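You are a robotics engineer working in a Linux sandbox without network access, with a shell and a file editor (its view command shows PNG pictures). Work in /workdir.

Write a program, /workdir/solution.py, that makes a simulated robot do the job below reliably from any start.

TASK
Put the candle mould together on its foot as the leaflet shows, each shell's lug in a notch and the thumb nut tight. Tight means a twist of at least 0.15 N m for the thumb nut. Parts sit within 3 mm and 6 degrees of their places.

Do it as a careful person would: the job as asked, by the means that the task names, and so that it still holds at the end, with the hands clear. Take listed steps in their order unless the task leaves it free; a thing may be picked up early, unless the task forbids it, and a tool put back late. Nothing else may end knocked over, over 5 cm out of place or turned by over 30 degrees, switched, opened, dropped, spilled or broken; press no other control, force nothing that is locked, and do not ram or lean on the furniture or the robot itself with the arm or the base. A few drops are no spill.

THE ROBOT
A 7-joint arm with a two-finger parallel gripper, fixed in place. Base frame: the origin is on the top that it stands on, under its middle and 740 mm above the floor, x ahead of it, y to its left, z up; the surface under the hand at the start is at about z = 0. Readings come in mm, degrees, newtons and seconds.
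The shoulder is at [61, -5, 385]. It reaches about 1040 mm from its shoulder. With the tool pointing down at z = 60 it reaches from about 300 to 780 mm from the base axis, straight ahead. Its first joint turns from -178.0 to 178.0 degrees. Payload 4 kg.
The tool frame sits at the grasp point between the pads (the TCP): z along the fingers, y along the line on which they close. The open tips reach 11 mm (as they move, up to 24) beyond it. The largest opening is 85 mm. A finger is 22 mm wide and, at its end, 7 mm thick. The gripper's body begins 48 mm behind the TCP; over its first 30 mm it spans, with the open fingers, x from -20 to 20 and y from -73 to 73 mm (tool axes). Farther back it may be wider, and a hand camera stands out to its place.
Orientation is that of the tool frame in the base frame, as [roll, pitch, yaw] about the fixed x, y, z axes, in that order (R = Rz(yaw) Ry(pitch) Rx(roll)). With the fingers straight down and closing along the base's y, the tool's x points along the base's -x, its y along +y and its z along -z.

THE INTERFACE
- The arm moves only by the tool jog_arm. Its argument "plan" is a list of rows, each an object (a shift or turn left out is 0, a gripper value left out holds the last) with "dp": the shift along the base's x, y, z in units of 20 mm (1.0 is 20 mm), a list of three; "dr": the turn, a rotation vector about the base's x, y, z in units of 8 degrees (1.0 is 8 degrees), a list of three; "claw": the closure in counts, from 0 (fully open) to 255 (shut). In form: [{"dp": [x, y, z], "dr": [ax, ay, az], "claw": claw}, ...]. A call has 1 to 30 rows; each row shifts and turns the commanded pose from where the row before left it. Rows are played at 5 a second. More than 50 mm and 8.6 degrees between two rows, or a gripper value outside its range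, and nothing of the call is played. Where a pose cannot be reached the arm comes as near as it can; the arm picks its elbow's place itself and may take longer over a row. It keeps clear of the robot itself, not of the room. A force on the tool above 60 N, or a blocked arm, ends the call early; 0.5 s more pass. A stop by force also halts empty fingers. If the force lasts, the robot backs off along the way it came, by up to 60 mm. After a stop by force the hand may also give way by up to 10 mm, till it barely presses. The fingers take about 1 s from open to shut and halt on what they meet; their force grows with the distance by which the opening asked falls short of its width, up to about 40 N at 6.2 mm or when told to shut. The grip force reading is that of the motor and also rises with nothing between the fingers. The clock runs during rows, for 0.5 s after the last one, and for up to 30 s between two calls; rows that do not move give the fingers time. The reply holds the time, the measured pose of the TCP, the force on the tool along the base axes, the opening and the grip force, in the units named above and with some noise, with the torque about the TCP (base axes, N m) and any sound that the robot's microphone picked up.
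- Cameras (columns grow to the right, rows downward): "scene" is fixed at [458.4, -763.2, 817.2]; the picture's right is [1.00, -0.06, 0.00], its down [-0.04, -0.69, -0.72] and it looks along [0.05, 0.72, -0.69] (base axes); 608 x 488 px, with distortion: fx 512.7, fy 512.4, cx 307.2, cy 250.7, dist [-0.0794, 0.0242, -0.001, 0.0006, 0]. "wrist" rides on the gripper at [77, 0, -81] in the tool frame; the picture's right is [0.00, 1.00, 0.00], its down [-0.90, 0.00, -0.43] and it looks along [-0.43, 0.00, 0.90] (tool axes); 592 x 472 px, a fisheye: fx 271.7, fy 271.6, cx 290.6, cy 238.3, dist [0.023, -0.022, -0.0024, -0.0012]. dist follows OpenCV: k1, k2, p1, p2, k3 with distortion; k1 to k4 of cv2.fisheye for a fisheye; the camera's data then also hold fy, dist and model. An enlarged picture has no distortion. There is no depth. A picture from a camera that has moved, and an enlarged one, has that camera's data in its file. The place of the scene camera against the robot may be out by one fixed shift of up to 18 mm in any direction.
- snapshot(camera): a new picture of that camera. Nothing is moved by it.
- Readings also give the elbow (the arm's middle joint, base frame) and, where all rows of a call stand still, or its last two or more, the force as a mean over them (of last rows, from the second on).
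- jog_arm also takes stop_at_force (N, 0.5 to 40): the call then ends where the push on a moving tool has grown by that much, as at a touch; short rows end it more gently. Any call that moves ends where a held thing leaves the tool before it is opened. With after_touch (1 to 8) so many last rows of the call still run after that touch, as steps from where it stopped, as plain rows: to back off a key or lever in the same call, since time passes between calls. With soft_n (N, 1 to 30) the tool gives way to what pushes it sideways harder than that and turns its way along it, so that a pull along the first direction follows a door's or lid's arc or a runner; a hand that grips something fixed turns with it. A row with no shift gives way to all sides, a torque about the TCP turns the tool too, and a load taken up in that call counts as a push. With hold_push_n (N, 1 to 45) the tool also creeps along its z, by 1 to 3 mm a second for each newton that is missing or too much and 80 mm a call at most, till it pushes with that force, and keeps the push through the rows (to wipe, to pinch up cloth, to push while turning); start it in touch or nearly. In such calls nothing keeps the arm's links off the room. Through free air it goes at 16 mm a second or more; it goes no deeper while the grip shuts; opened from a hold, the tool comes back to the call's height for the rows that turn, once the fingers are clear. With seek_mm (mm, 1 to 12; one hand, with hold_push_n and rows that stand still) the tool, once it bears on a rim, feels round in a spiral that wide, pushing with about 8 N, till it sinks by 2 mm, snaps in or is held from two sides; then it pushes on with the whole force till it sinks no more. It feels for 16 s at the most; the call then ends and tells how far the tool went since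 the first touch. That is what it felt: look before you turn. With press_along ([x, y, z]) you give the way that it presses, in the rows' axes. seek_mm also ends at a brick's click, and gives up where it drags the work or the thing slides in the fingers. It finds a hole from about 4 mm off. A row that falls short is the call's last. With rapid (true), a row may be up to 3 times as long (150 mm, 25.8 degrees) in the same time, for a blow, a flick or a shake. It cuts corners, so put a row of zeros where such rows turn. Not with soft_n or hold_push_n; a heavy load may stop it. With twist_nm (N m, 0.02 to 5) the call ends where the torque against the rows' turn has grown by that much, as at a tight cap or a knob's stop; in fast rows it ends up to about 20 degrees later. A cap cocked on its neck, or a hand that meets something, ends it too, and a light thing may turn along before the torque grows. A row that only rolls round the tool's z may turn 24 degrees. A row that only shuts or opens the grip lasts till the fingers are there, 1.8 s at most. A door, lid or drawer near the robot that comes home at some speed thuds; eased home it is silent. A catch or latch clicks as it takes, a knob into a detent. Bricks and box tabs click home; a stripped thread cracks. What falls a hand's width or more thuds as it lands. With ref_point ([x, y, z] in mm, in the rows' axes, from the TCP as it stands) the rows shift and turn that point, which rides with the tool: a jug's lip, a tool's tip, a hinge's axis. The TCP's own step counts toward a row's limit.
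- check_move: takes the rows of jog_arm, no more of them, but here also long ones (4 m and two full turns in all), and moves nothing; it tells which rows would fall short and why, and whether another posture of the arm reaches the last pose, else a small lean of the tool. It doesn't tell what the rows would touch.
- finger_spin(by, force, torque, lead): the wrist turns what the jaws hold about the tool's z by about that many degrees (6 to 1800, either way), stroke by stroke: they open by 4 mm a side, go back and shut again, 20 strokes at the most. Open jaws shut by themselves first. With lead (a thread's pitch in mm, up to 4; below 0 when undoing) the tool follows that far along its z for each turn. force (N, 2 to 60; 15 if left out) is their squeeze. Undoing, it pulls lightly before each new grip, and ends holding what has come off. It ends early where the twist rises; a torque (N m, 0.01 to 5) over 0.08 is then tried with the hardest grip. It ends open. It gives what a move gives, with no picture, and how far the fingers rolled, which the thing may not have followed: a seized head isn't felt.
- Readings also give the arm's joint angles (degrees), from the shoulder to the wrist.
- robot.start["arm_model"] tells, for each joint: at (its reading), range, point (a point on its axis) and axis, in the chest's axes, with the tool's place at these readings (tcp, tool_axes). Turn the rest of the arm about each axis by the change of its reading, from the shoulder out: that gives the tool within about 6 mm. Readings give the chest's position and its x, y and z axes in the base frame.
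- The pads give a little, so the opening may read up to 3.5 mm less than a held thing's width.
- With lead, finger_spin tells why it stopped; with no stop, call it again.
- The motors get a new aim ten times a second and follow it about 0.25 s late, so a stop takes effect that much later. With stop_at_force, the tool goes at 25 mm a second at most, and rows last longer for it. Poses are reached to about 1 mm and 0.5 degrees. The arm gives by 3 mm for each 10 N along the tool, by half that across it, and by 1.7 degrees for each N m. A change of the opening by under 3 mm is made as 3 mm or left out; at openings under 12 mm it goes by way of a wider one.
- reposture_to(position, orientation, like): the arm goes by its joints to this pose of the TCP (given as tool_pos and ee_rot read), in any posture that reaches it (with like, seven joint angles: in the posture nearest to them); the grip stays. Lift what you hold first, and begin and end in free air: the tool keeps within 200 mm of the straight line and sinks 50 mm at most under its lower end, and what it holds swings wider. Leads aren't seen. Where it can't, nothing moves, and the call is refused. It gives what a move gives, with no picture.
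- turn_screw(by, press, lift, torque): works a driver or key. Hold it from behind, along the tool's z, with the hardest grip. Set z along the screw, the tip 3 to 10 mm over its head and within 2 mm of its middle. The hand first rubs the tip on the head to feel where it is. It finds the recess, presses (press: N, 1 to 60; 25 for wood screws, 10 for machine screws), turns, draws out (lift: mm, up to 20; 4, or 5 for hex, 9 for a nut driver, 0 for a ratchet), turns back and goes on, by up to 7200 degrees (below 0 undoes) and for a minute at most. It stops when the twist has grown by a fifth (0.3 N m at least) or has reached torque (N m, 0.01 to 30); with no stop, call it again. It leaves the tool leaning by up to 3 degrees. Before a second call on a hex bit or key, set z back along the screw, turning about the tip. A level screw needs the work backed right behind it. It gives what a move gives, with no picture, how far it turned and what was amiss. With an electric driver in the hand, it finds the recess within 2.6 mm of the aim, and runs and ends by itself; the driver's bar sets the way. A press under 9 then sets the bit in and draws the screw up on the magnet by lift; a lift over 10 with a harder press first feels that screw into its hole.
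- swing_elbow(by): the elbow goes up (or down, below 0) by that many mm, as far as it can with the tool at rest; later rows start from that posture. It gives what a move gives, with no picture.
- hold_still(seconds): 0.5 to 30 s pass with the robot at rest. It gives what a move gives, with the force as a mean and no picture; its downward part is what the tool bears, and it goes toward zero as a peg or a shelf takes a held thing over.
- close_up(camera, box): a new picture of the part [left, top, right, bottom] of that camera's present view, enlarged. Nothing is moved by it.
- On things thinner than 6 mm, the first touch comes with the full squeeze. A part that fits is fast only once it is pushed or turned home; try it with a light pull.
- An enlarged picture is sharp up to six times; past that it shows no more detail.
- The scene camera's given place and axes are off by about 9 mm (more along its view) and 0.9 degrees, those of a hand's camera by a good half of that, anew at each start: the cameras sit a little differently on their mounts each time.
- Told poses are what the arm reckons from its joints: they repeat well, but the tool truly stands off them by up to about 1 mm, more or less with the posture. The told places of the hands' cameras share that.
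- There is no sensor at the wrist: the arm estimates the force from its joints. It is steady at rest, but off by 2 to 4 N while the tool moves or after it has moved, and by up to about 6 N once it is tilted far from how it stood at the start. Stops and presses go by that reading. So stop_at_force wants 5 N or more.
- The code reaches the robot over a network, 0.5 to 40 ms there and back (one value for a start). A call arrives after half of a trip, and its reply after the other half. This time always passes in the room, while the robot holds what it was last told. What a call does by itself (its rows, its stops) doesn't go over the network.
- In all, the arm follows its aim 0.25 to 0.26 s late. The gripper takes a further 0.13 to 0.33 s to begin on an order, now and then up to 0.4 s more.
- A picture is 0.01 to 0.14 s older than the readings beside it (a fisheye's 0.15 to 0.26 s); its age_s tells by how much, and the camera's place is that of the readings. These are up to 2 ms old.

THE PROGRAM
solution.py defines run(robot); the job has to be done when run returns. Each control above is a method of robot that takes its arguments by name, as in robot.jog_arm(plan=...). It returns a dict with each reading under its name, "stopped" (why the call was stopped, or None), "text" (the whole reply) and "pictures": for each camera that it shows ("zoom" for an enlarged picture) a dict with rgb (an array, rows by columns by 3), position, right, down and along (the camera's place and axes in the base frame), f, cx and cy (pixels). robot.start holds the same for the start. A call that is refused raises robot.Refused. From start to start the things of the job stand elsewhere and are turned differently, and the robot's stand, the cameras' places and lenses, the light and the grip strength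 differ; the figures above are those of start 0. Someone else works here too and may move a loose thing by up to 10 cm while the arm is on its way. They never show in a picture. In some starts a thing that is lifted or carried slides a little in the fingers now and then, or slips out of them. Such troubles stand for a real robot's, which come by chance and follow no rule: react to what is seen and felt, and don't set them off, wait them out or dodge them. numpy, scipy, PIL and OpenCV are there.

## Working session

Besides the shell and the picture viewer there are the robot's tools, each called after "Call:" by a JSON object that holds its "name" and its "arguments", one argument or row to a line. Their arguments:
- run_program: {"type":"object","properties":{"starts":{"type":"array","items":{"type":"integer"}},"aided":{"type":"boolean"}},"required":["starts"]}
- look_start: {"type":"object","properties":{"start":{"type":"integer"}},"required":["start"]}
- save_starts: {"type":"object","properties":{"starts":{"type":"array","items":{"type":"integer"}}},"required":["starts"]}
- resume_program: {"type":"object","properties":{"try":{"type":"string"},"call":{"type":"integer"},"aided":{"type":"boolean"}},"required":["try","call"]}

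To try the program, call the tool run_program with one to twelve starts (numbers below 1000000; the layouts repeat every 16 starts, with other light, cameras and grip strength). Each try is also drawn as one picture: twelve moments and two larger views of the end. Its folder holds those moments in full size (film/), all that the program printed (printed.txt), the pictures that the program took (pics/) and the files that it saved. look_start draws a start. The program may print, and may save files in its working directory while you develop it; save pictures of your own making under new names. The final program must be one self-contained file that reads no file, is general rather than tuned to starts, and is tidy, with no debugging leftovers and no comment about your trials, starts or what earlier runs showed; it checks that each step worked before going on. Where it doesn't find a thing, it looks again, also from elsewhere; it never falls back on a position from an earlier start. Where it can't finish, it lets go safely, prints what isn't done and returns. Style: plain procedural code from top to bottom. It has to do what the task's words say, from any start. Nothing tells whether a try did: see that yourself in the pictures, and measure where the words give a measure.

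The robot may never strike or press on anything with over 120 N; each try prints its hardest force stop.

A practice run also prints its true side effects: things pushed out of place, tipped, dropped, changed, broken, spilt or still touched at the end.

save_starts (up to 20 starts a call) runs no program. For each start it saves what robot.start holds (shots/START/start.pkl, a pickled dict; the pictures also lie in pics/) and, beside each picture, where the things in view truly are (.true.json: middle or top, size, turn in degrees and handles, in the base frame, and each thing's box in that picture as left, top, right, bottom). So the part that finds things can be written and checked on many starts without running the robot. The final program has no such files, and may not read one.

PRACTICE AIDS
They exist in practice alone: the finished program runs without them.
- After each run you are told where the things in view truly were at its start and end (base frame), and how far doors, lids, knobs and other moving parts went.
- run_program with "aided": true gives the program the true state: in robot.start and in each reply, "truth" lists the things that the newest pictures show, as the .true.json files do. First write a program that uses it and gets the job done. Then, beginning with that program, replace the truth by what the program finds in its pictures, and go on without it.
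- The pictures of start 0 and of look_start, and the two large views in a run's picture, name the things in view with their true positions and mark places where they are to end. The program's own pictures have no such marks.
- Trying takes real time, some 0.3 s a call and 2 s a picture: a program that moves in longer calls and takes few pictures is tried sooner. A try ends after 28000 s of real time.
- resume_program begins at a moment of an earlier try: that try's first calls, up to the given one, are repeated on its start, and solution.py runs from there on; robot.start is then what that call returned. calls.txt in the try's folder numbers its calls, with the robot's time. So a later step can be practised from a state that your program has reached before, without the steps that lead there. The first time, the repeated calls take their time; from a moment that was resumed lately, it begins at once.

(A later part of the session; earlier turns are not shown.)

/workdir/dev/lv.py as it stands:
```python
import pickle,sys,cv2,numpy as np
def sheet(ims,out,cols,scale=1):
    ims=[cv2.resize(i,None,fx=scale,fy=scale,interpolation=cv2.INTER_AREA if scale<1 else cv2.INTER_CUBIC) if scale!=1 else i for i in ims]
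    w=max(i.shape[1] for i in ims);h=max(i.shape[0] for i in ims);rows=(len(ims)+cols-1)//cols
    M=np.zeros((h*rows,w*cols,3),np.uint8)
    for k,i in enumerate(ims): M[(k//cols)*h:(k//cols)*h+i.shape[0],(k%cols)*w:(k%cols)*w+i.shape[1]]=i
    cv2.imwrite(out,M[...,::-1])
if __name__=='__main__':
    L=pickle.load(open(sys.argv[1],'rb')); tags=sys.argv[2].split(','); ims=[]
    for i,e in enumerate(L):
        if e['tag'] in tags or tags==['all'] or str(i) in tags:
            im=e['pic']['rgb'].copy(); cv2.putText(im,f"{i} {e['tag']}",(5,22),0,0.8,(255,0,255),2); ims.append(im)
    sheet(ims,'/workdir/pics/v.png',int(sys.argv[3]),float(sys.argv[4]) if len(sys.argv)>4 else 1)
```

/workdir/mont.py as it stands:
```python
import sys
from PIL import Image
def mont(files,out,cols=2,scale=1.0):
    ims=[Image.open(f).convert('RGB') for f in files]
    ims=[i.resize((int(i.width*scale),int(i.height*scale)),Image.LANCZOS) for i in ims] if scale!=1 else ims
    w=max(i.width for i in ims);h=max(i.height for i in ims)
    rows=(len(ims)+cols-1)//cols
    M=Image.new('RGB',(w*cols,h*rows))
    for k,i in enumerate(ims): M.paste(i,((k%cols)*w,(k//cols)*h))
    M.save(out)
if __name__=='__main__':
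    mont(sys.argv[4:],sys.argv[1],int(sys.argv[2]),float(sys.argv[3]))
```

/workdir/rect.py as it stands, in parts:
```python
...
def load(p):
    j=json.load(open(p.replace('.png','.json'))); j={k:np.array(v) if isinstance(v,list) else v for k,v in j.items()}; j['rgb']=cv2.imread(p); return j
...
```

View /workdir/pics/v.png

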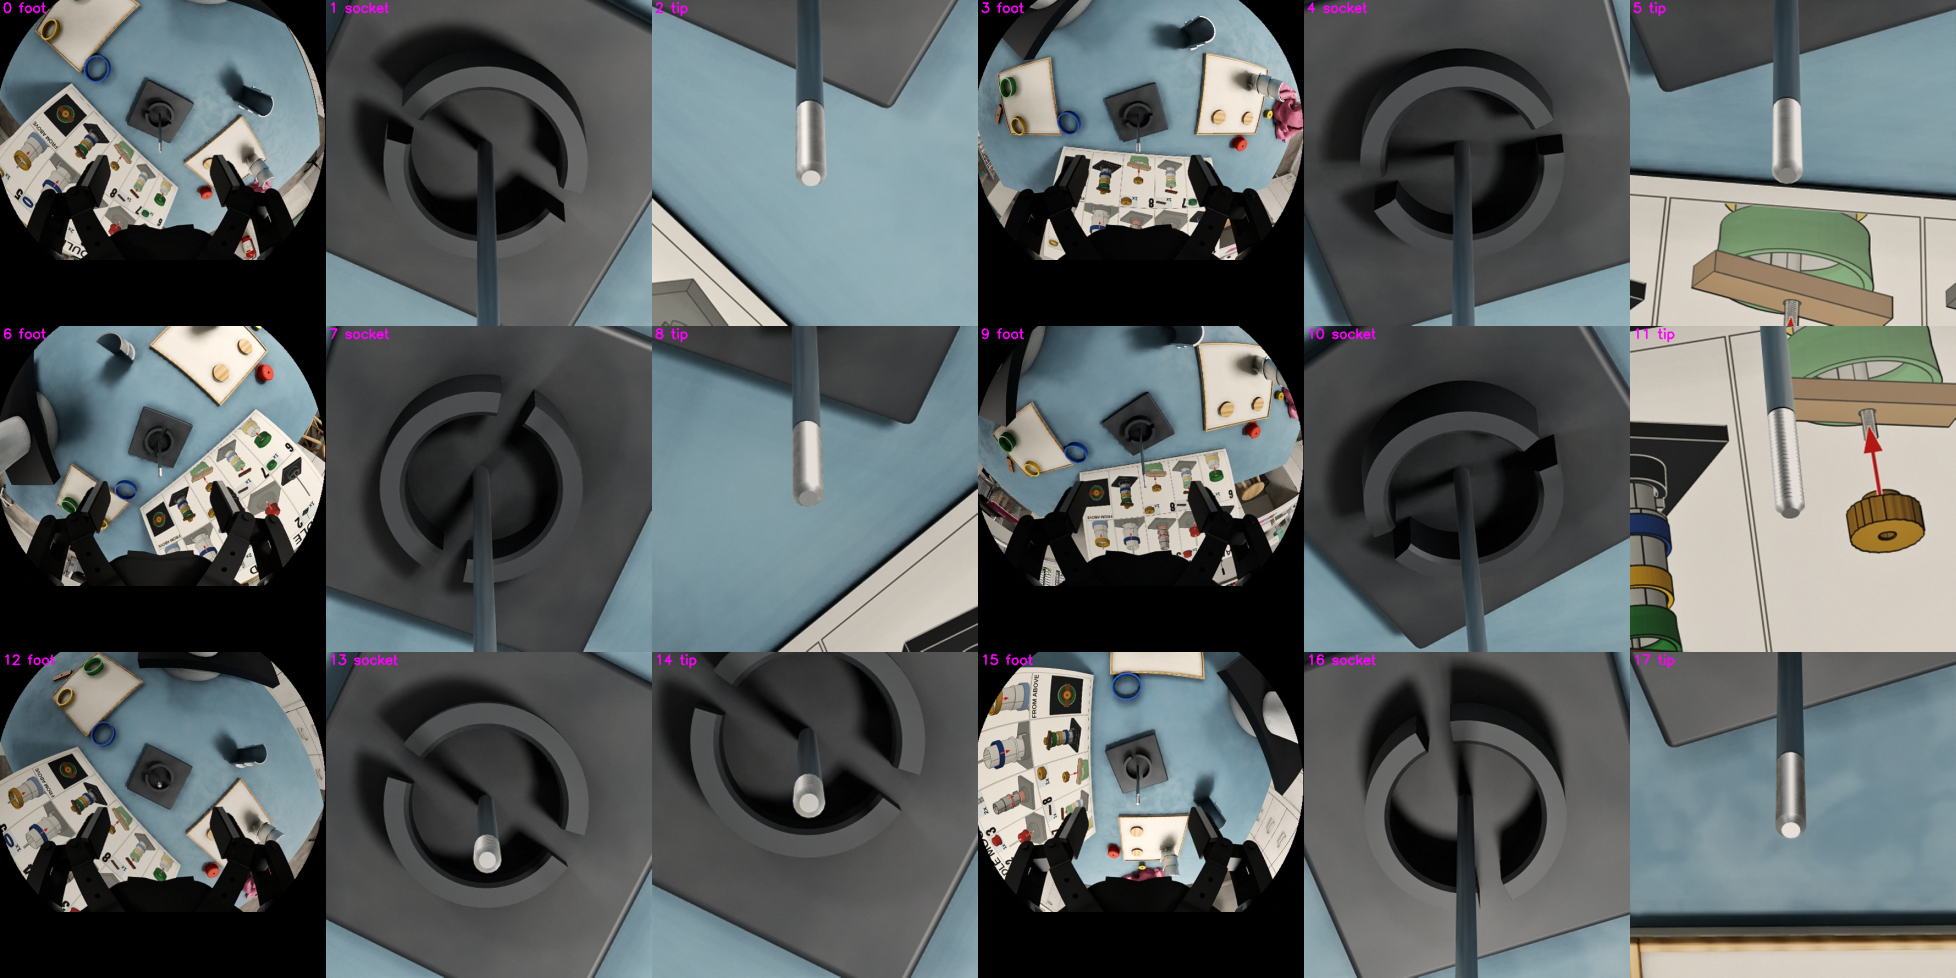

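```bash
cd /workdir; python3 dev/lv.py runs/005_start9/log.pkl shelltop,shellbot,plug,nut 6 0.55
```

```text
(no output)
```

View /workdir/pics/v.png

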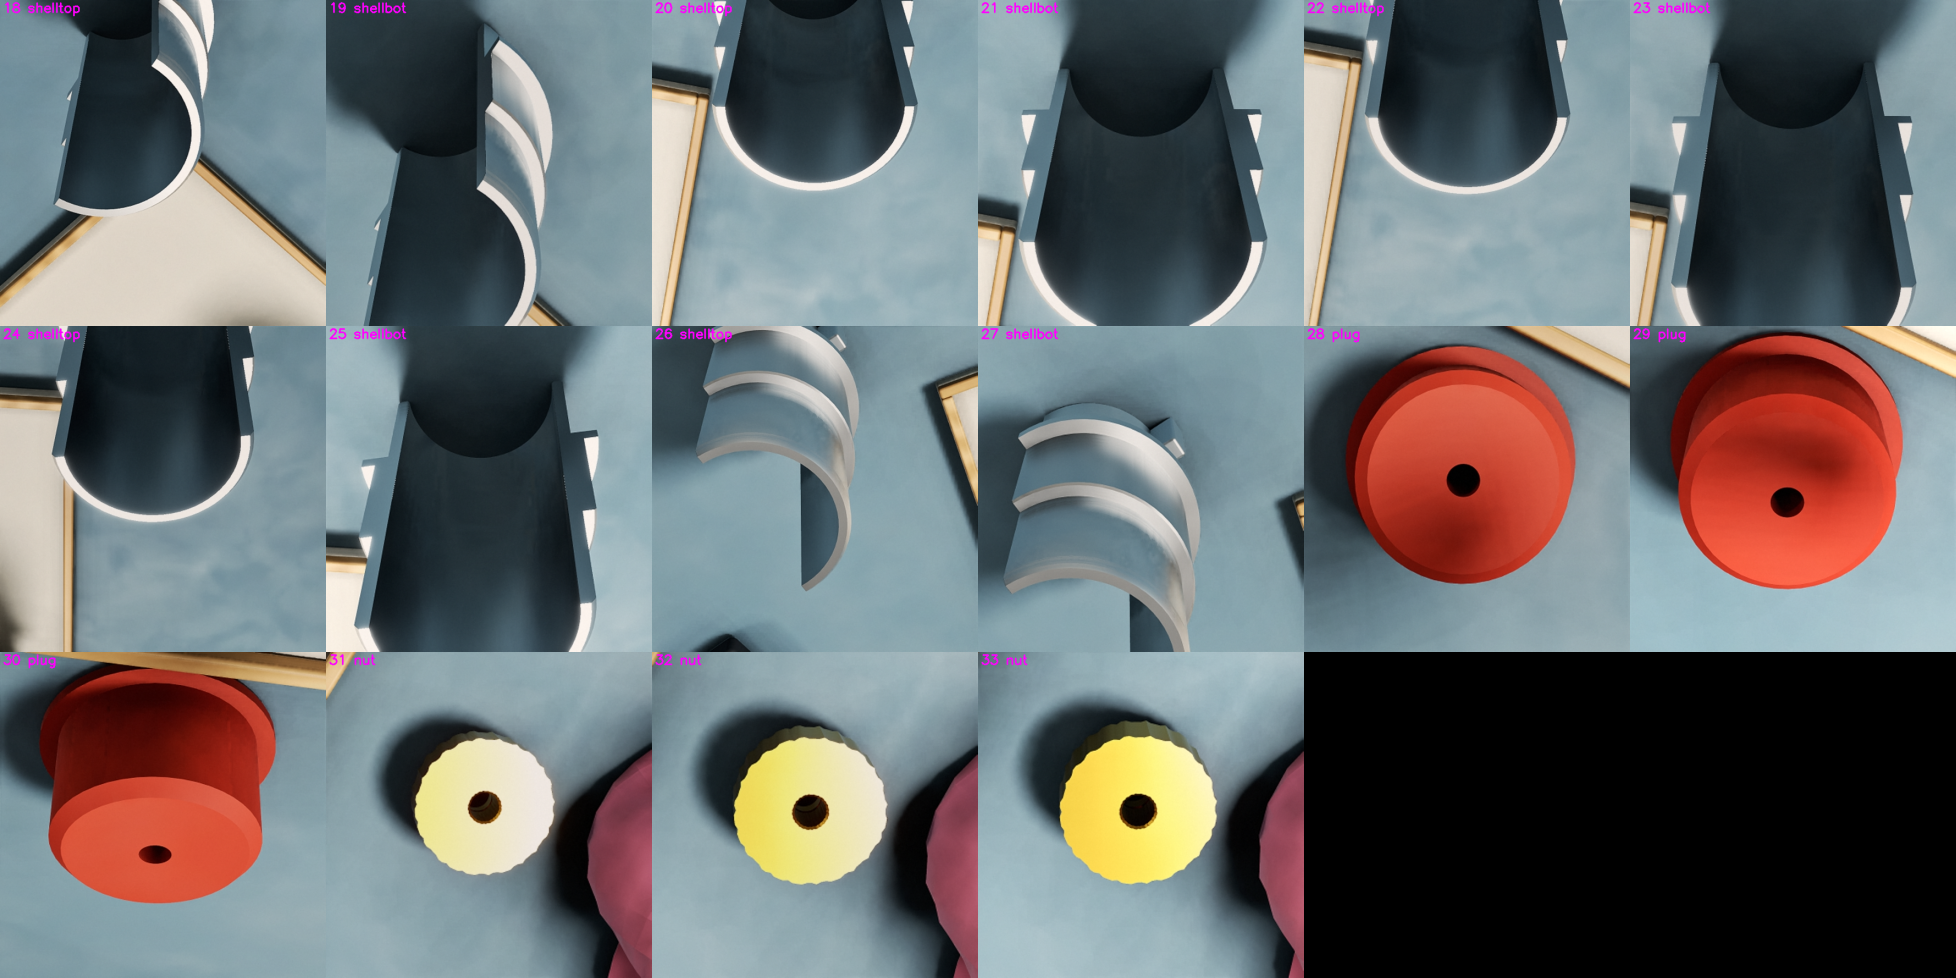

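Call:
{"name": "save_starts", "arguments": {
  "starts": [16,17,18,19,20,21,22,23,24,25,26,27,28,29,30,31,37,43,53,59]
}}

```text
shots/16: start.pkl, pics/000_scene.true.json, pics/000_wrist.true.json
shots/17: start.pkl, pics/000_scene.true.json, pics/000_wrist.true.json
shots/18: start.pkl, pics/000_scene.true.json, pics/000_wrist.true.json
shots/19: start.pkl, pics/000_scene.true.json, pics/000_wrist.true.json
shots/20: start.pkl, pics/000_scene.true.json, pics/000_wrist.true.json
shots/21: start.pkl, pics/000_scene.true.json, pics/000_wrist.true.json
shots/22: start.pkl, pics/000_scene.true.json, pics/000_wrist.true.json
shots/23: start.pkl, pics/000_scene.true.json, pics/000_wrist.true.json
shots/24: start.pkl, pics/000_scene.true.json, pics/000_wrist.true.json
shots/25: start.pkl, pics/000_scene.true.json, pics/000_wrist.true.json
shots/26: start.pkl, pics/000_scene.true.json, pics/000_wrist.true.json
shots/27: start.pkl, pics/000_scene.true.json, pics/000_wrist.true.json
shots/28: start.pkl, pics/000_scene.true.json, pics/000_wrist.true.json
shots/29: start.pkl, pics/000_scene.true.json, pics/000_wrist.true.json
shots/30: start.pkl, pics/000_scene.true.json, pics/000_wrist.true.json
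shots/31: start.pkl, pics/000_scene.true.json, pics/000_wrist.true.json
shots/37: start.pkl, pics/000_scene.true.json, pics/000_wrist.true.json
shots/43: start.pkl, pics/000_scene.true.json, pics/000_wrist.true.json
shots/53: start.pkl, pics/000_scene.true.json, pics/000_wrist.true.json
shots/59: start.pkl, pics/000_scene.true.json, pics/000_wrist.true.json
```

```bash
cd /workdir; python3 mont.py pics/v.png 9 0.36 $(for s in $(seq 0 31) 37 43 53 59; do echo shots/$s/pics/000_wrist.png; done); python3 - <<'E'
import json,pickle,numpy as np
from scipy.spatial.transform import Rotation as Rot
for s in (0,16,5,21,37,53,11,27,43,59):
    t=json.load(open(f'shots/{s}/pics/000_scene.true.json')); d=pickle.load(open(f'shots/{s}/start.pkl','rb'))
    w=d['pictures']['wrist']; R=Rot.from_euler('xyz',d['ee_rot'],degrees=True).as_matrix()
    print(s,[(th['centre'][:2],th.get('yaw')) for th in t['things'][:5]],d['tool_pos'],d['pictures']['scene']['position'],w['f'],w['rgb'].shape,(R.T@(w['position']-d['tool_pos'])).round(1),(R.T@w['along']).round(3))
print(set((pickle.load(open(f'shots/{s}/start.pkl','rb'))['pictures']['wrist']['model'],pickle.load(open(f'shots/{s}/start.pkl','rb'))['pictures']['wrist']['f']) for s in range(32)))
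E
```

```text
0 [([378.0, 9.0], 61.0), ([368.0, 202.0], -144.0), ([229.0, 328.0], 169.0), ([169.0, 101.0], -162.0), ([759.0, -311.0], -65.0)] [580.6, -140.6, 264.5] [ 458.4 -763.2  817.2] 271.7 (472, 592, 3) [ 76.2   0.6 -81.9] [-0.431  0.002  0.902]
16 [([378.0, 9.0], 61.0), ([368.0, 202.0], -144.0), ([229.0, 328.0], 169.0), ([169.0, 101.0], -162.0), ([759.0, -311.0], -65.0)] [450.7, -289.5, 352.5] [ 394.6 -904.5  626.8] 271.7 (472, 592, 3) [ 77.8  -0.2 -82.1] [-0.43  -0.     0.903]
5 [([288.0, -84.0], -142.0), ([442.0, 194.0], -135.0), ([566.0, 193.0], 61.0), ([466.0, 127.0], 116.0), ([41.0, -345.0], -130.0)] [341.0, -423.1, 327.4] [399.3 462.  910.9] 271.7 (472, 592, 3) [ 77.6  -0.7 -82.2] [-0.431 -0.001  0.902]
21 [([288.0, -84.0], -142.0), ([442.0, 194.0], -135.0), ([566.0, 193.0], 61.0), ([466.0, 127.0], 116.0), ([41.0, -345.0], -130.0)] [534.2, -99.5, 246.6] [350.7 463.8 910. ] 271.7 (472, 592, 3) [ 77.    0.6 -82. ] [-0.431  0.002  0.902]
37 [([288.0, -84.0], -142.0), ([442.0, 194.0], -135.0), ([566.0, 193.0], 61.0), ([466.0, 127.0], 116.0), ([41.0, -345.0], -130.0)] [543.1, -24.3, 268.6] [519.7 554.7 772. ] 271.7 (472, 592, 3) [ 76.6   0.8 -82.1] [-0.43   0.001  0.903]
53 [([288.0, -84.0], -142.0), ([442.0, 194.0], -135.0), ([566.0, 193.0], 61.0), ([466.0, 127.0], 116.0), ([41.0, -345.0], -130.0)] [242.9, -443.0, 340.4] [289.7 564.2 828.1] 271.7 (472, 592, 3) [ 76.   -0.2 -82.2] [-0.43  -0.001  0.903]
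11 [([312.0, -44.0], -31.0), ([385.0, 133.0], -168.0), ([534.0, 318.0], 7.0), ([714.0, 86.0], 118.0), ([117.0, -272.0], -135.0)] [452.3, -252.4, 310.5] [422.9 565.  953.5] 271.7 (472, 592, 3) [ 76.4  -0.  -81.8] [-0.43  -0.     0.903]
27 [([312.0, -44.0], -31.0), ([385.0, 133.0], -168.0), ([534.0, 318.0], 7.0), ([714.0, 86.0], 118.0), ([117.0, -272.0], -135.0)] [463.2, 158.9, 280.8] [ 462.9  893.  1130.6] 271.7 (472, 592, 3) [ 76.   -0.1 -82. ] [-0.43  -0.001  0.903]
43 [([312.0, -44.0], -31.0), ([385.0, 133.0], -168.0), ([534.0, 318.0], 7.0), ([714.0, 86.0], 118.0), ([117.0, -272.0], -135.0)] [540.7, -80.0, 335.4] [ 668.3 1039.2  886.2] 271.7 (472, 592, 3) [ 77.1  -0.6 -81.6] [-0.431  0.001  0.902]
59 [([312.0, -44.0], -31.0), ([385.0, 133.0], -168.0), ([534.0, 318.0], 7.0), ([714.0, 86.0], 118.0), ([117.0, -272.0], -135.0)] [565.3, 178.1, 256.9] [262.7 766.6 766.7] 271.7 (472, 592, 3) [ 77.4  -0.8 -82.2] [-0.43  -0.     0.903]
{('fisheye', 271.7)}
```

View /workdir/pics/v.png

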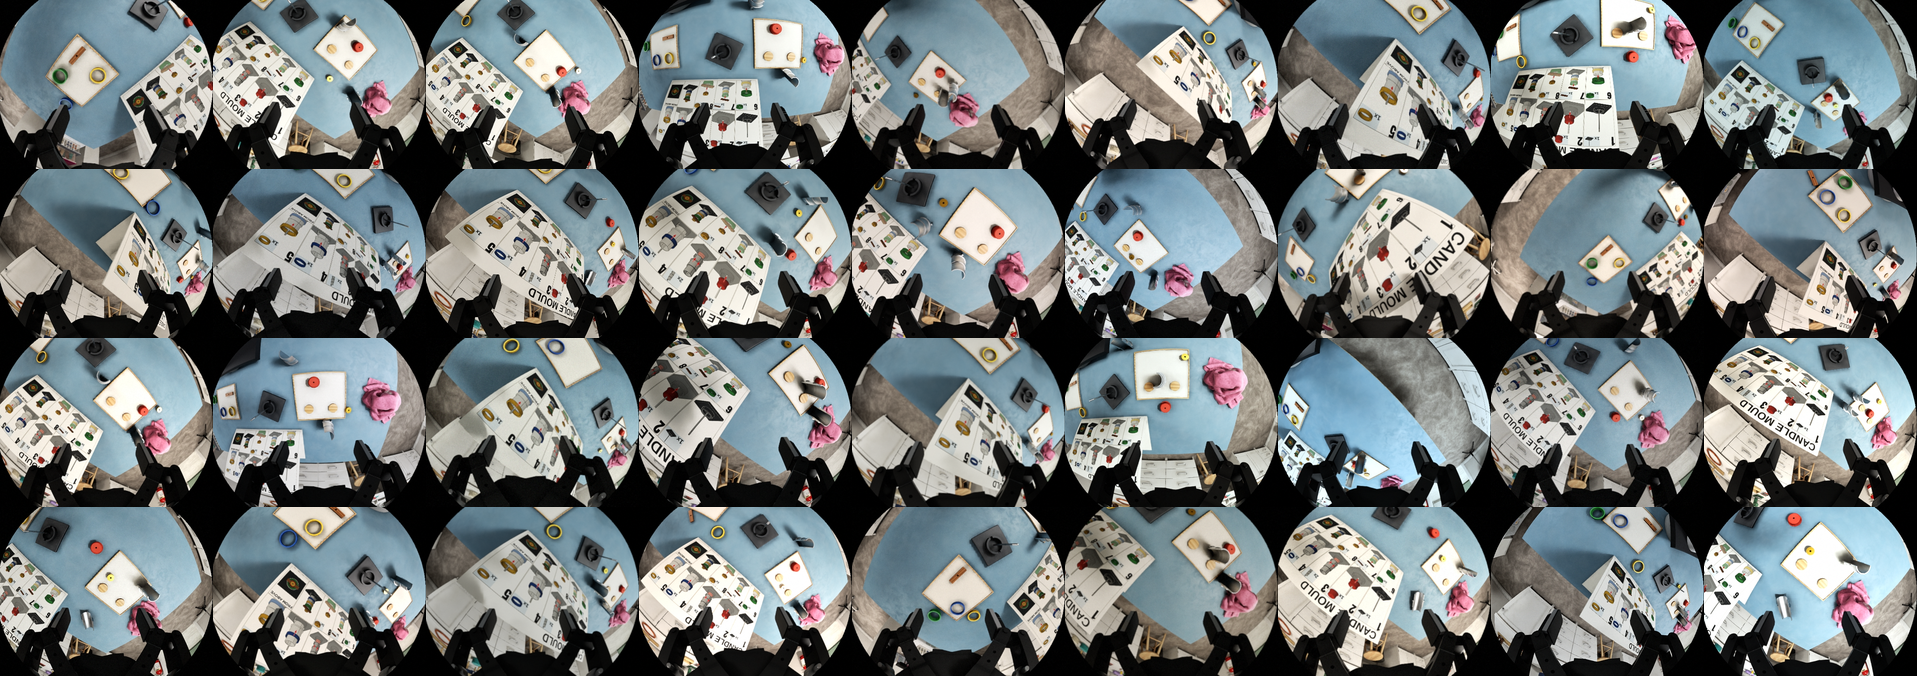

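```bash
cd /workdir; python3 - <<'E'
import pickle,numpy as np
from scipy.spatial.transform import Rotation as Rot
np.set_printoptions(suppress=True,precision=2,linewidth=150)
L=pickle.load(open('runs/005_start9/log.pkl','rb'))
d=pickle.load(open('shots/9/start.pkl','rb')); m=d['arm_model']
def fk(q):
    T=np.eye(4)
    for p,a,q0,qq in zip(m['point'],m['axis'],m['at'],q):
        a=np.array(a)/np.linalg.norm(a); R=Rot.from_rotvec(a*(qq-q0),degrees=True).as_matrix(); M=np.eye(4); M[:3,:3]=R; M[:3,3]=p-R@p; T=T@M
    E=np.eye(4); E[:3,:3]=np.array(m['tool_axes']).T; E[:3,3]=m['tcp']; T=T@E; T[:3,3]+=d['chest position']; return T
last=None
for e in L:
    if e['pos']==last: continue
    last=e['pos']
    R=Rot.from_euler('xyz',e['rot'],degrees=True).as_matrix(); p=e['pic']; C=np.array([p['right'],p['down'],p['along']]).T
    T=fk(e['q'])
    print(R.T@(p['position']-e['pos']),Rot.from_matrix(R.T@C).as_euler('zyx',degrees=True),'fk err',T[:3,3]-e['pos'],Rot.from_matrix(T[:3,:3]@R.T).as_rotvec(degrees=True),p['f'])
print(fk([0]*7))
for i in range(7):
    T=np.eye(4)
    for p,a,q0 in list(zip(m['point'],m['axis'],m['at']))[:i]:
        a=np.array(a)/np.linalg.norm(a); R=Rot.from_rotvec(a*(-q0),degrees=True).as_matrix(); M=np.eye(4); M[:3,:3]=R; M[:3,3]=p-R@p; T=T@M
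    print(i,T[:3,:3]@m['point'][i]+T[:3,3],T[:3,:3]@m['axis'][i])
E
```

```text
[ 77.7   -0.58 -82.  ] [ 90.14 -25.56   0.2 ] fk err [-0.09  0.06 -0.05] [ 0.01 -0.06  0.02] 271.7
[ 77.01  -0.64 -81.76] [ 90.18 -25.67   0.15] fk err [ 0.03 -0.07 -0.18] [-0.02 -0.07 -0.08] 271.7
[ 75.98  -0.51 -81.94] [ 90.16 -25.67  -0.  ] fk err [-0.19 -0.48 -0.17] [-0.05  0.02 -0.02] 271.7
[ 76.13  -0.72 -82.11] [ 90.08 -25.65   0.14] fk err [-0.4  -0.27 -0.15] [ 0.01  0.11 -0.01] 271.7
[ 77.38  -0.36 -81.85] [ 90.22 -25.51   0.17] fk err [ 0.19  0.28 -0.33] [0.01 0.01 0.02] 271.7
[ 77.5   -0.12 -82.34] [ 90.14 -25.38   0.2 ] fk err [-0.34  0.07  0.04] [-0.02 -0.01 -0.11] 271.7
[ 77.3   -0.74 -81.8 ] [ 90.13 -25.53   0.26] fk err [ 0.21 -0.18  0.02] [-0.02 -0.07  0.  ] 1543.7
[ 77.76  -0.11 -81.84] [ 90.09 -25.4    0.17] fk err [-0.22  0.09 -0.29] [0.05 0.01 0.04] 1545.6
[ 77.55  -0.14 -81.81] [ 90.1  -25.41   0.16] fk err [-0.35  0.12 -0.41] [0.02 0.02 0.06] 1524.5
[ 77.91  -0.48 -82.15] [ 90.08 -25.4    0.21] fk err [-0.29 -0.23 -0.26] [-0.02 -0.   -0.01] 1498.4
[ 76.35  -0.64 -81.86] [ 90.17 -25.65   0.15] fk err [-0.04 -0.39 -0.25] [-0.04 -0.01 -0.14] 1507.6
[ 77.1   -0.59 -82.01] [ 90.16 -25.57   0.19] fk err [-0.14 -0.2  -0.2 ] [-0.    0.01 -0.1 ] 1854.3
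[ 77.16  -0.89 -82.03] [ 90.09 -25.58   0.12] fk err [-0.15  0.58 -0.24] [ 0.08 -0.02  0.07] 1753.5
[ 76.47  -0.75 -81.65] [ 90.07 -25.61   0.18] fk err [-0.03 -0.68 -0.2 ] [-0.05  0.04 -0.07] 1733.7
[ 77.57  -0.53 -81.56] [ 90.21 -25.6    0.25] fk err [-0.41  0.53 -0.86] [-0.11  0.01 -0.04] 2208.4
[ 77.05  -0.97 -81.71] [ 90.07 -25.53   0.14] fk err [-0.21  0.17 -0.51] [0.03 0.03 0.07] 2208.4
[ 77.2   -0.8  -82.25] [ 90.17 -25.58   0.24] fk err [-0.37 -0.27  0.27] [-0.03  0.05 -0.08] 2208.4
[[  -1.     -0.      0.     59.81]
 [   0.     -1.      0.      1.25]
 [   0.      0.      1.   1429.37]
 [   0.      0.      0.      1.  ]]
0 [  60.     0.  -128.3] [0. 0. 1.]
1 [60.01 -5.34  0.  ] [0. 1. 0.]
2 [ 60.03 -11.75 210.4 ] [-0. -0. -1.]
3 [ 59.95  -5.37 420.76] [ 0.  1. -0.]
4 [ 59.92   1.   629.17] [-0. -0. -1.]
5 [ 59.95   1.16 735.17] [-0.  1. -0.]
6 [ 59.96   1.35 902.57] [-0. -0. -1.]
```

```bash
mkdir -p /workdir/src; cd /workdir; cat > src/a_geom.py <<'E'
"""Assembles the candle mould: plug, two shells, two bands, collar, wick bar, thumb nut.

All parts are found by matching their known shapes to the edges in the hand camera's
pictures. Lengths are in mm, angles in degrees, poses are 4 x 4 matrices in the base frame.
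"""
import cv2
import numpy as np
from scipy import ndimage
from scipy.spatial.transform import Rotation

STATE = {}


# ---------------------------------------------------------------- poses

def shift(x=0.0, y=0.0, z=0.0):
    pose = np.eye(4)
    pose[:3, 3] = x, y, z
    return pose


def spin(vector):
    pose = np.eye(4)
    pose[:3, :3] = cv2.Rodrigues(np.radians(np.asarray(vector, float)))[0]
    return pose


def rot_x(angle):
    return spin([angle, 0, 0])


def rot_y(angle):
    return spin([0, angle, 0])


def rot_z(angle):
    return spin([0, 0, angle])


def inverse(pose):
    out = np.eye(4)
    out[:3, :3] = pose[:3, :3].T
    out[:3, 3] = -pose[:3, :3].T @ pose[:3, 3]
    return out


def carry(pose, points):
    return np.asarray(points, float) @ pose[:3, :3].T + pose[:3, 3]


def unit(vectors):
    vectors = np.asarray(vectors, float)
    return vectors / (np.linalg.norm(vectors, axis=-1, keepdims=True) + 1e-12)


def turn_between(start, end):
    """Rotation vector, in base axes, that takes the one pose's axes to the other's."""
    return Rotation.from_matrix(end[:3, :3] @ start[:3, :3].T).as_rotvec(degrees=True)


def nudged(pose, step, pivot):
    """The pose shifted by step[:3] and turned by step[3:] about a point."""
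    return shift(*(pivot + step[:3])) @ spin(step[3:]) @ shift(*-pivot) @ pose


def heading(vector):
    return float(np.degrees(np.arctan2(vector[1], vector[0])))


def lean(pose):
    return float(np.degrees(np.arccos(np.clip(pose[2, 2], -1, 1))))


def wrapped(angle, period=360.0):
    return (angle + period / 2) % period - period / 2

E
cat > src/b_shapes.py <<'E'

# ---------------------------------------------------------------- shapes

CELL = 0.1


def line_points(start, end, spacing):
    start, end = np.asarray(start, float), np.asarray(end, float)
    count = max(1, int(round(np.linalg.norm(end - start) / spacing)))
    return start + ((np.arange(count) + 0.5) / count)[:, None] * (end - start)


def make_shape(outline=(), half=False, boxes=(), slot=0.0, extra=(), mute=(), spacing=1.5):
    """A body turned from an outline of (radius, height) corners, counter-clockwise, plus boxes.

    half keeps the side x > 0; slot cuts a gap of that half width along x outside a radius of 15;
    mute lists corners that show no clean edge; extra lists further lines on the surface.
    """
    outline = np.array(outline, float).reshape(-1, 2)
    sides = np.roll(outline, -1, 0) - outline
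    normals = unit(np.c_[sides[:, 1], -sides[:, 0]])
    edges = []

    def add(points, tangents, outward, tag=-1):
        edges.append(np.c_[points, np.broadcast_to(unit(tangents), points.shape),
                           np.broadcast_to(unit(outward), points.shape), np.full(len(points), tag)])

    for k, (radius, height) in enumerate(outline):
        if radius > 0 and k not in mute:
            span = np.pi if half else 2 * np.pi
            angle = line_points([-span / 2], [span / 2], min(spacing / radius, 0.35))[:, 0]
            radial = np.c_[np.cos(angle), np.sin(angle), 0 * angle]
            if slot and radius > 15:
                radial = radial[np.abs(radial[:, 1]) * radius > slot + 0.3]
            out = normals[k] + normals[k - 1]
            add(radial * radius + [0, 0, height], np.cross([0, 0, 1], radial),
                radial * out[0] + [0, 0, out[1]], k)
        for side in (1, -1):
            pair = np.array([outline[k], outline[k] + sides[k]])
            if half:
                ends = np.c_[[0, 0], side * pair[:, 0], pair[:, 1]]
                add(line_points(*ends, spacing), ends[1] - ends[0], [-1, side * normals[k, 0], normals[k, 1]])
            if slot and pair[:, 0].min() > 15:
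                for hand in (1, -1):
                    ends = np.c_[side * np.sqrt(pair[:, 0] ** 2 - slot ** 2), [hand * slot] * 2, pair[:, 1]]
                    add(line_points(*ends, spacing / 2), ends[1] - ends[0],
                        [side * normals[k, 0], -hand, normals[k, 1]])
    for low, high in boxes:
        for axis in range(3):
            for signs in ((-1, -1), (-1, 1), (1, -1), (1, 1)):
                out = np.insert(np.array(signs, float), axis, 0)
                along = np.eye(3)[axis]
                ends = [np.where(out + way * along > 0, high, low) for way in (-1, 1)]
                add(line_points(*ends, spacing), along, out)
    for points, tangents, outward in extra:
        add(points, tangents, outward)
    edges = np.vstack(edges)
    size = (outline.max(0) / CELL).astype(int) + 3 if len(outline) else (3, 3)
    section = np.zeros((size[1], size[0]), np.uint8)
    if len(outline):
        cv2.fillPoly(section, [np.round(outline / CELL).astype(np.int32)], 1)
    low, high = edges[:, :3].min(0), edges[:, :3].max(0)
    return {"outline": outline, "sides": sides, "normals": normals, "half": half, "boxes": boxes,
            "slot": slot, "edges": edges, "section": section > 0, "spacing": spacing,
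            "low": low, "high": high, "middle": (low + high) / 2, "reach": np.linalg.norm(high - low) / 2}


def inside(shape, points):
    x, y, z = points[..., 0], points[..., 1], points[..., 2]
    radius = np.hypot(x, y)
    rows, columns = shape["section"].shape
    hit = shape["section"][np.clip(z / CELL + 0.5, 0, rows - 1).astype(int),
                           np.clip(radius / CELL + 0.5, 0, columns - 1).astype(int)] & (z > 0)
    if shape["half"]:
        hit &= x > 0
    if shape["slot"]:
        hit &= (np.abs(y) > shape["slot"]) | (radius < 15)
    for low, high in shape["boxes"]:
        hit |= ((x > low[0]) & (x < high[0]) & (y > low[1]) & (y < high[1]) & (z > low[2]) & (z < high[2]))
    return hit


def limbs(shape, eye):
    """Outlines of the shape's round faces as seen from a point given in the shape's frame."""
    found = []
    for k, (corner, side, normal) in enumerate(zip(shape["outline"], shape["sides"], shape["normals"])):
        if normal[0] < 0.3:
            continue
        cosine = (corner[0] - normal[1] / normal[0] * (eye[2] - corner[1])) / (np.hypot(*eye[:2]) + 1e-6)
        for way in (1, -1) if abs(cosine) < 1 else ():
            angle = np.arctan2(eye[1], eye[0]) + way * np.arccos(cosine)
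            plane = np.array([[np.cos(angle), np.sin(angle), 0], [0, 0, 1]])
            if shape["half"] and plane[0, 0] < 0.03:
                continue
            if shape["slot"] and corner[0] > 15 and abs(plane[0, 1]) * corner[0] < shape["slot"]:
                continue
            points = line_points(corner, corner + side, shape["spacing"]) @ plane
            rest = np.r_[unit(side @ plane), normal @ plane, k + 100]
            found.append(np.c_[points, np.tile(rest, (len(points), 1))])
    return found


def hidden(shape, points, eye, first=0.5):
    """Which points the shape hides from the eye; all given in the shape's frame."""
    way = unit(eye - points)
    with np.errstate(divide="ignore", invalid="ignore"):
        a, b = (shape["low"] - 1 - points) / way, (shape["high"] + 1 - points) / way
    enter = np.maximum(np.minimum(a, b).max(1), first)
    leave = np.minimum(np.maximum(a, b).min(1), np.linalg.norm(eye - points, axis=1))
    near = np.flatnonzero(leave > enter)
    out = np.zeros(len(points), bool)
    steps = enter[near, None] + (leave - enter)[near, None] * np.linspace(0, 1, 48) ** 1.6
    out[near] = inside(shape, points[near, None] + way[near, None] * steps[..., None]).any(1)
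    return out


def seen_edges(shape, pose, eye, blockers=(), every=1):
    """Points and directions, in the base frame, of the shape's edges that the eye can see."""
    local = carry(inverse(pose), eye)
    edges = np.vstack([shape["edges"]] + limbs(shape, local))[::every]
    edges = edges[~hidden(shape, edges[:, :3] + 0.2 * edges[:, 6:9], local)]
    lifted = carry(pose, edges[:, :3] + 0.5 * edges[:, 6:9])
    free = np.ones(len(edges), bool)
    for other, place in blockers:
        back = inverse(place)
        free &= ~hidden(other, carry(back, lifted), carry(back, eye), first=1.0)
    STATE['tags'] = edges[free, 9]
    return carry(pose, edges[free, :3]), edges[free, 3:6] @ pose[:3, :3].T

E
cat > src/d_fit.py <<'E'

# ---------------------------------------------------------------- pictures and edge fitting

def to_pixels(view, points):
    """Pixel places of points given in the camera's frame."""
    x, y, z = points[..., 0], points[..., 1], points[..., 2]
    if view.get("model") == "fisheye":
        radius = np.hypot(x, y) + 1e-9
        angle = np.arctan2(radius, z)
        scale = angle * np.polyval(np.r_[view["dist"][::-1], 1], angle ** 2) / radius
    else:
        scale = 1 / np.maximum(z, 1.0)
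    return np.stack([x * scale * view["f"] + view["cx"], y * scale * view.get("fy", view["f"]) + view["cy"]], -1)


def camera_of(view):
    return view["hand"] @ STATE["mount"]


def in_frame(view, pixels, margin=3):
    rows, columns = view["rgb"].shape[:2]
    u, v = pixels[..., 0], pixels[..., 1]
    good = (u > margin) & (v > margin) & (u < columns - 1 - margin) & (v < rows - 1 - margin)
    if view.get("model") == "fisheye":
        good &= np.hypot(u - view["cx"], v - view["cy"]) < 1.03 * view["f"]
    return good


def slopes(view, blur):
    """Gradients of the picture's three channels, in units of a just clear edge."""
    blur = min((1.0, 1.6, 2.5, 4.0), key=lambda level: abs(level - blur))
    store = view.setdefault("slopes", {})
    if blur not in store:
        smooth = cv2.GaussianBlur(np.log(view["rgb"].astype(np.float32) + 40), (0, 0), blur)
        across, down = (cv2.Sobel(smooth, cv2.CV_32F, *way, ksize=1) * (1.25 * blur) for way in ((1, 0), (0, 1)))
        grain = np.median(np.sqrt((across ** 2 + down ** 2).sum(2))[::3, ::3])
        level = np.float32(0.035 + 1.5 * min(grain, 0.05))
        store[blur] = across / level, down / level
    return store[blur]


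def edge_matches(view, points, tangents, reach, pivot):
    """For each model point the picture's edges across it, and how poses move it across.

    Gives the edges' offsets in mm, their strengths from 0 to 1, and the offset's
    derivatives by the thing's pose and by the camera's mount.
    """
    camera = camera_of(view)
    local = carry(inverse(camera), points)
    pixels = to_pixels(view, local)
    bend = np.stack([(to_pixels(view, local + 0.1 * axis) - pixels) / 0.1 for axis in np.eye(3)], -1)
    along = np.einsum("nij,nj->ni", bend, tangents @ camera[:3, :3])
    normal = unit(np.c_[-along[:, 1], along[:, 0]])
    pull = np.einsum("ni,nij->nj", normal, bend)
    density = np.linalg.norm(pull, axis=1)
    keep = in_frame(view, pixels) & (local[:, 2] > 20) & (np.linalg.norm(along, axis=1) > 0.2 * density)
    if keep.sum() < 3:
        return None
    points, local, pixels, normal, density = (a[keep] for a in (points, local, pixels, normal, density))
    pull = pull[keep] / density[:, None]
    span = max(reach * np.median(density), 3.0)
    stride = max(span / 24, 0.7)
    steps = np.arange(-np.ceil(span / stride) - 1, np.ceil(span / stride) + 2) * stride
    spots = (pixels[:, None] + normal[:, None] * steps[None, :, None]).astype(np.float32)
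    across, down = (cv2.remap(image, spots[..., 0], spots[..., 1], cv2.INTER_LINEAR)
                    for image in slopes(view, max(1.1 * stride, 0.14 * np.median(density))))
    nx, ny = normal[:, 0, None, None], normal[:, 1, None, None]
    steep = np.sqrt(((across * nx + down * ny) ** 2).sum(2))
    power = np.maximum(steep ** 2 - 5 * ((across * ny - down * nx) ** 2).sum(2), 0)[:, 1:-1]
    before, here, after = steep[:, :-2], steep[:, 1:-1], steep[:, 2:]
    strength = np.where((here > before) & (here >= after), power / (power + 1), 0)
    offset = steps[1:-1] + stride * 0.5 * (before - after) / np.minimum(before - 2 * here + after, -1e-6)
    best = np.argsort(-strength, 1)[:, :6]
    strength = np.take_along_axis(strength, best, 1)
    offset = np.where(strength > 0, np.take_along_axis(offset, best, 1), 0) / density[:, None]
    world = pull @ camera[:3, :3].T
    degree = np.pi / 180
    return {"offset": offset, "strength": strength, "pixel": 1 / density, "keep": keep,
            "by_pose": np.c_[world, np.cross(points - pivot, world) * degree],
            "by_mount": -np.c_[pull, np.cross(local, pull) * degree]}


def agreement(match, moved, width):
    """How well each point meets an edge after moving by that much, and where that edge is."""
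    width = np.maximum(width, 0.7 * match["pixel"])[:, None]
    vote = match["strength"] * np.exp(-0.5 * ((match["offset"] - moved[..., None]) / width) ** 2)
    best = vote.argmax(-1)
    return vote.max(-1), match["offset"][np.arange(len(width)), best]


def gather(shape, pose, views, reach, blockers, every=1):
    pivot = carry(pose, shape["middle"])
    found = []
    for view in views:
        edges = seen_edges(shape, pose, camera_of(view)[:3, 3], list(blockers) + view.get("blockers", []), every)
        match = edge_matches(view, *edges, reach, pivot)
        if match:
            match['tags'] = STATE['tags'][match.pop('keep')]
            found.append(match)
    return {key: np.concatenate([match[key] for match in found]) for key in found[0]} if found else None


def solve_step(match, jacobian, slack, widths, start=None, anchor=0.0):
    """Least-squares step that lays the points on edges; slack is the spread allowed to each unknown."""
    step = np.zeros(jacobian.shape[1]) if start is None else start
    stiff = 1 / np.asarray(slack, float) ** 2
    for width in widths:
        weight, offset = agreement(match, jacobian @ step, width)
        weight = weight / (np.maximum(width, match["pixel"]) * 2) ** 2
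        step = np.linalg.solve(jacobian.T * weight @ jacobian + np.diag(stiff),
                               jacobian.T @ (weight * offset) - stiff * anchor)
    return step

E
cat > dev/vis.py <<'E'
import pickle,sys,os
sys.path.insert(0,'/workdir/dev')
from lv import sheet
NOM=np.eye(4); NOM[:3,3]=[77,0,-82]; NOM[:3,:3]=np.array([[0,1,0],[-0.9026,0,-0.4305],[-0.4305,0,0.9026]]).T
def toview(e,src='cam'):
    v=dict(e['pic']); C=np.eye(4); u,_,w=np.linalg.svd(np.array([v['right'],v['down'],v['along']]).T); C[:3,:3]=u@w; C[:3,3]=v['position']
    H=np.eye(4); H[:3,:3]=Rotation.from_euler('xyz',e['rot'],degrees=True).as_matrix(); H[:3,3]=e['pos']
    v['hand']=C@inverse(NOM) if src=='cam' else H; v['tag']=e['tag']; return v
def overlay(view,items,blockers=(),rad=1):
    im=view['rgb'].copy(); cam=camera_of(view)
    for shape,pose in items:
        P,_=seen_edges(shape,pose,cam[:3,3],list(blockers)+view.get('blockers',[]))
        for u in to_pixels(view,carry(inverse(cam),P)):
            if abs(u).max()<5000: cv2.circle(im,(int(u[0]*16),int(u[1]*16)),int(rad*16),(0,255,0) if im[...,1].mean()<2*im[...,0].mean() else (255,0,255),-1,cv2.LINE_AA,4)
    return im
np.set_printoptions(suppress=True,precision=2,linewidth=170)
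E
cat > dev/m1.py <<'E'
for f in ('src/a_geom.py','src/b_shapes.py','src/d_fit.py','dev/vis.py'): exec(open('/workdir/'+f).read())
L=pickle.load(open('runs/005_start9/log.pkl','rb'))
sock=make_shape([(24,12),(31,12),(31,30),(25,30),(24,29)],slot=5)
rod=make_shape([(0,12),(2.5,12),(2.5,140),(2.5,160.5),(1.5,162),(0,162)])
for src in ('tool','cam'):
    V=[toview(e,src) for e in L if e['tag'] in('socket','tip')]
    STATE['mount']=NOM.copy(); pose=shift(366,-87,0)@rot_z(-117)
    foot=make_shape([(0,12),(2.5,12),(2.5,140),(2.5,160.5),(1.5,162),(0,162)],boxes=[((-57.5,-57.5,0),(57.5,57.5,12))])
    sheet([overlay(V[i],[(sock,pose),(foot,pose)],rad=1.5) for i in (0,1,4,5,8,9)],'pics/v.png',3,0.8)
E
python3 dev/m1.py
```

```text
(no output)
```

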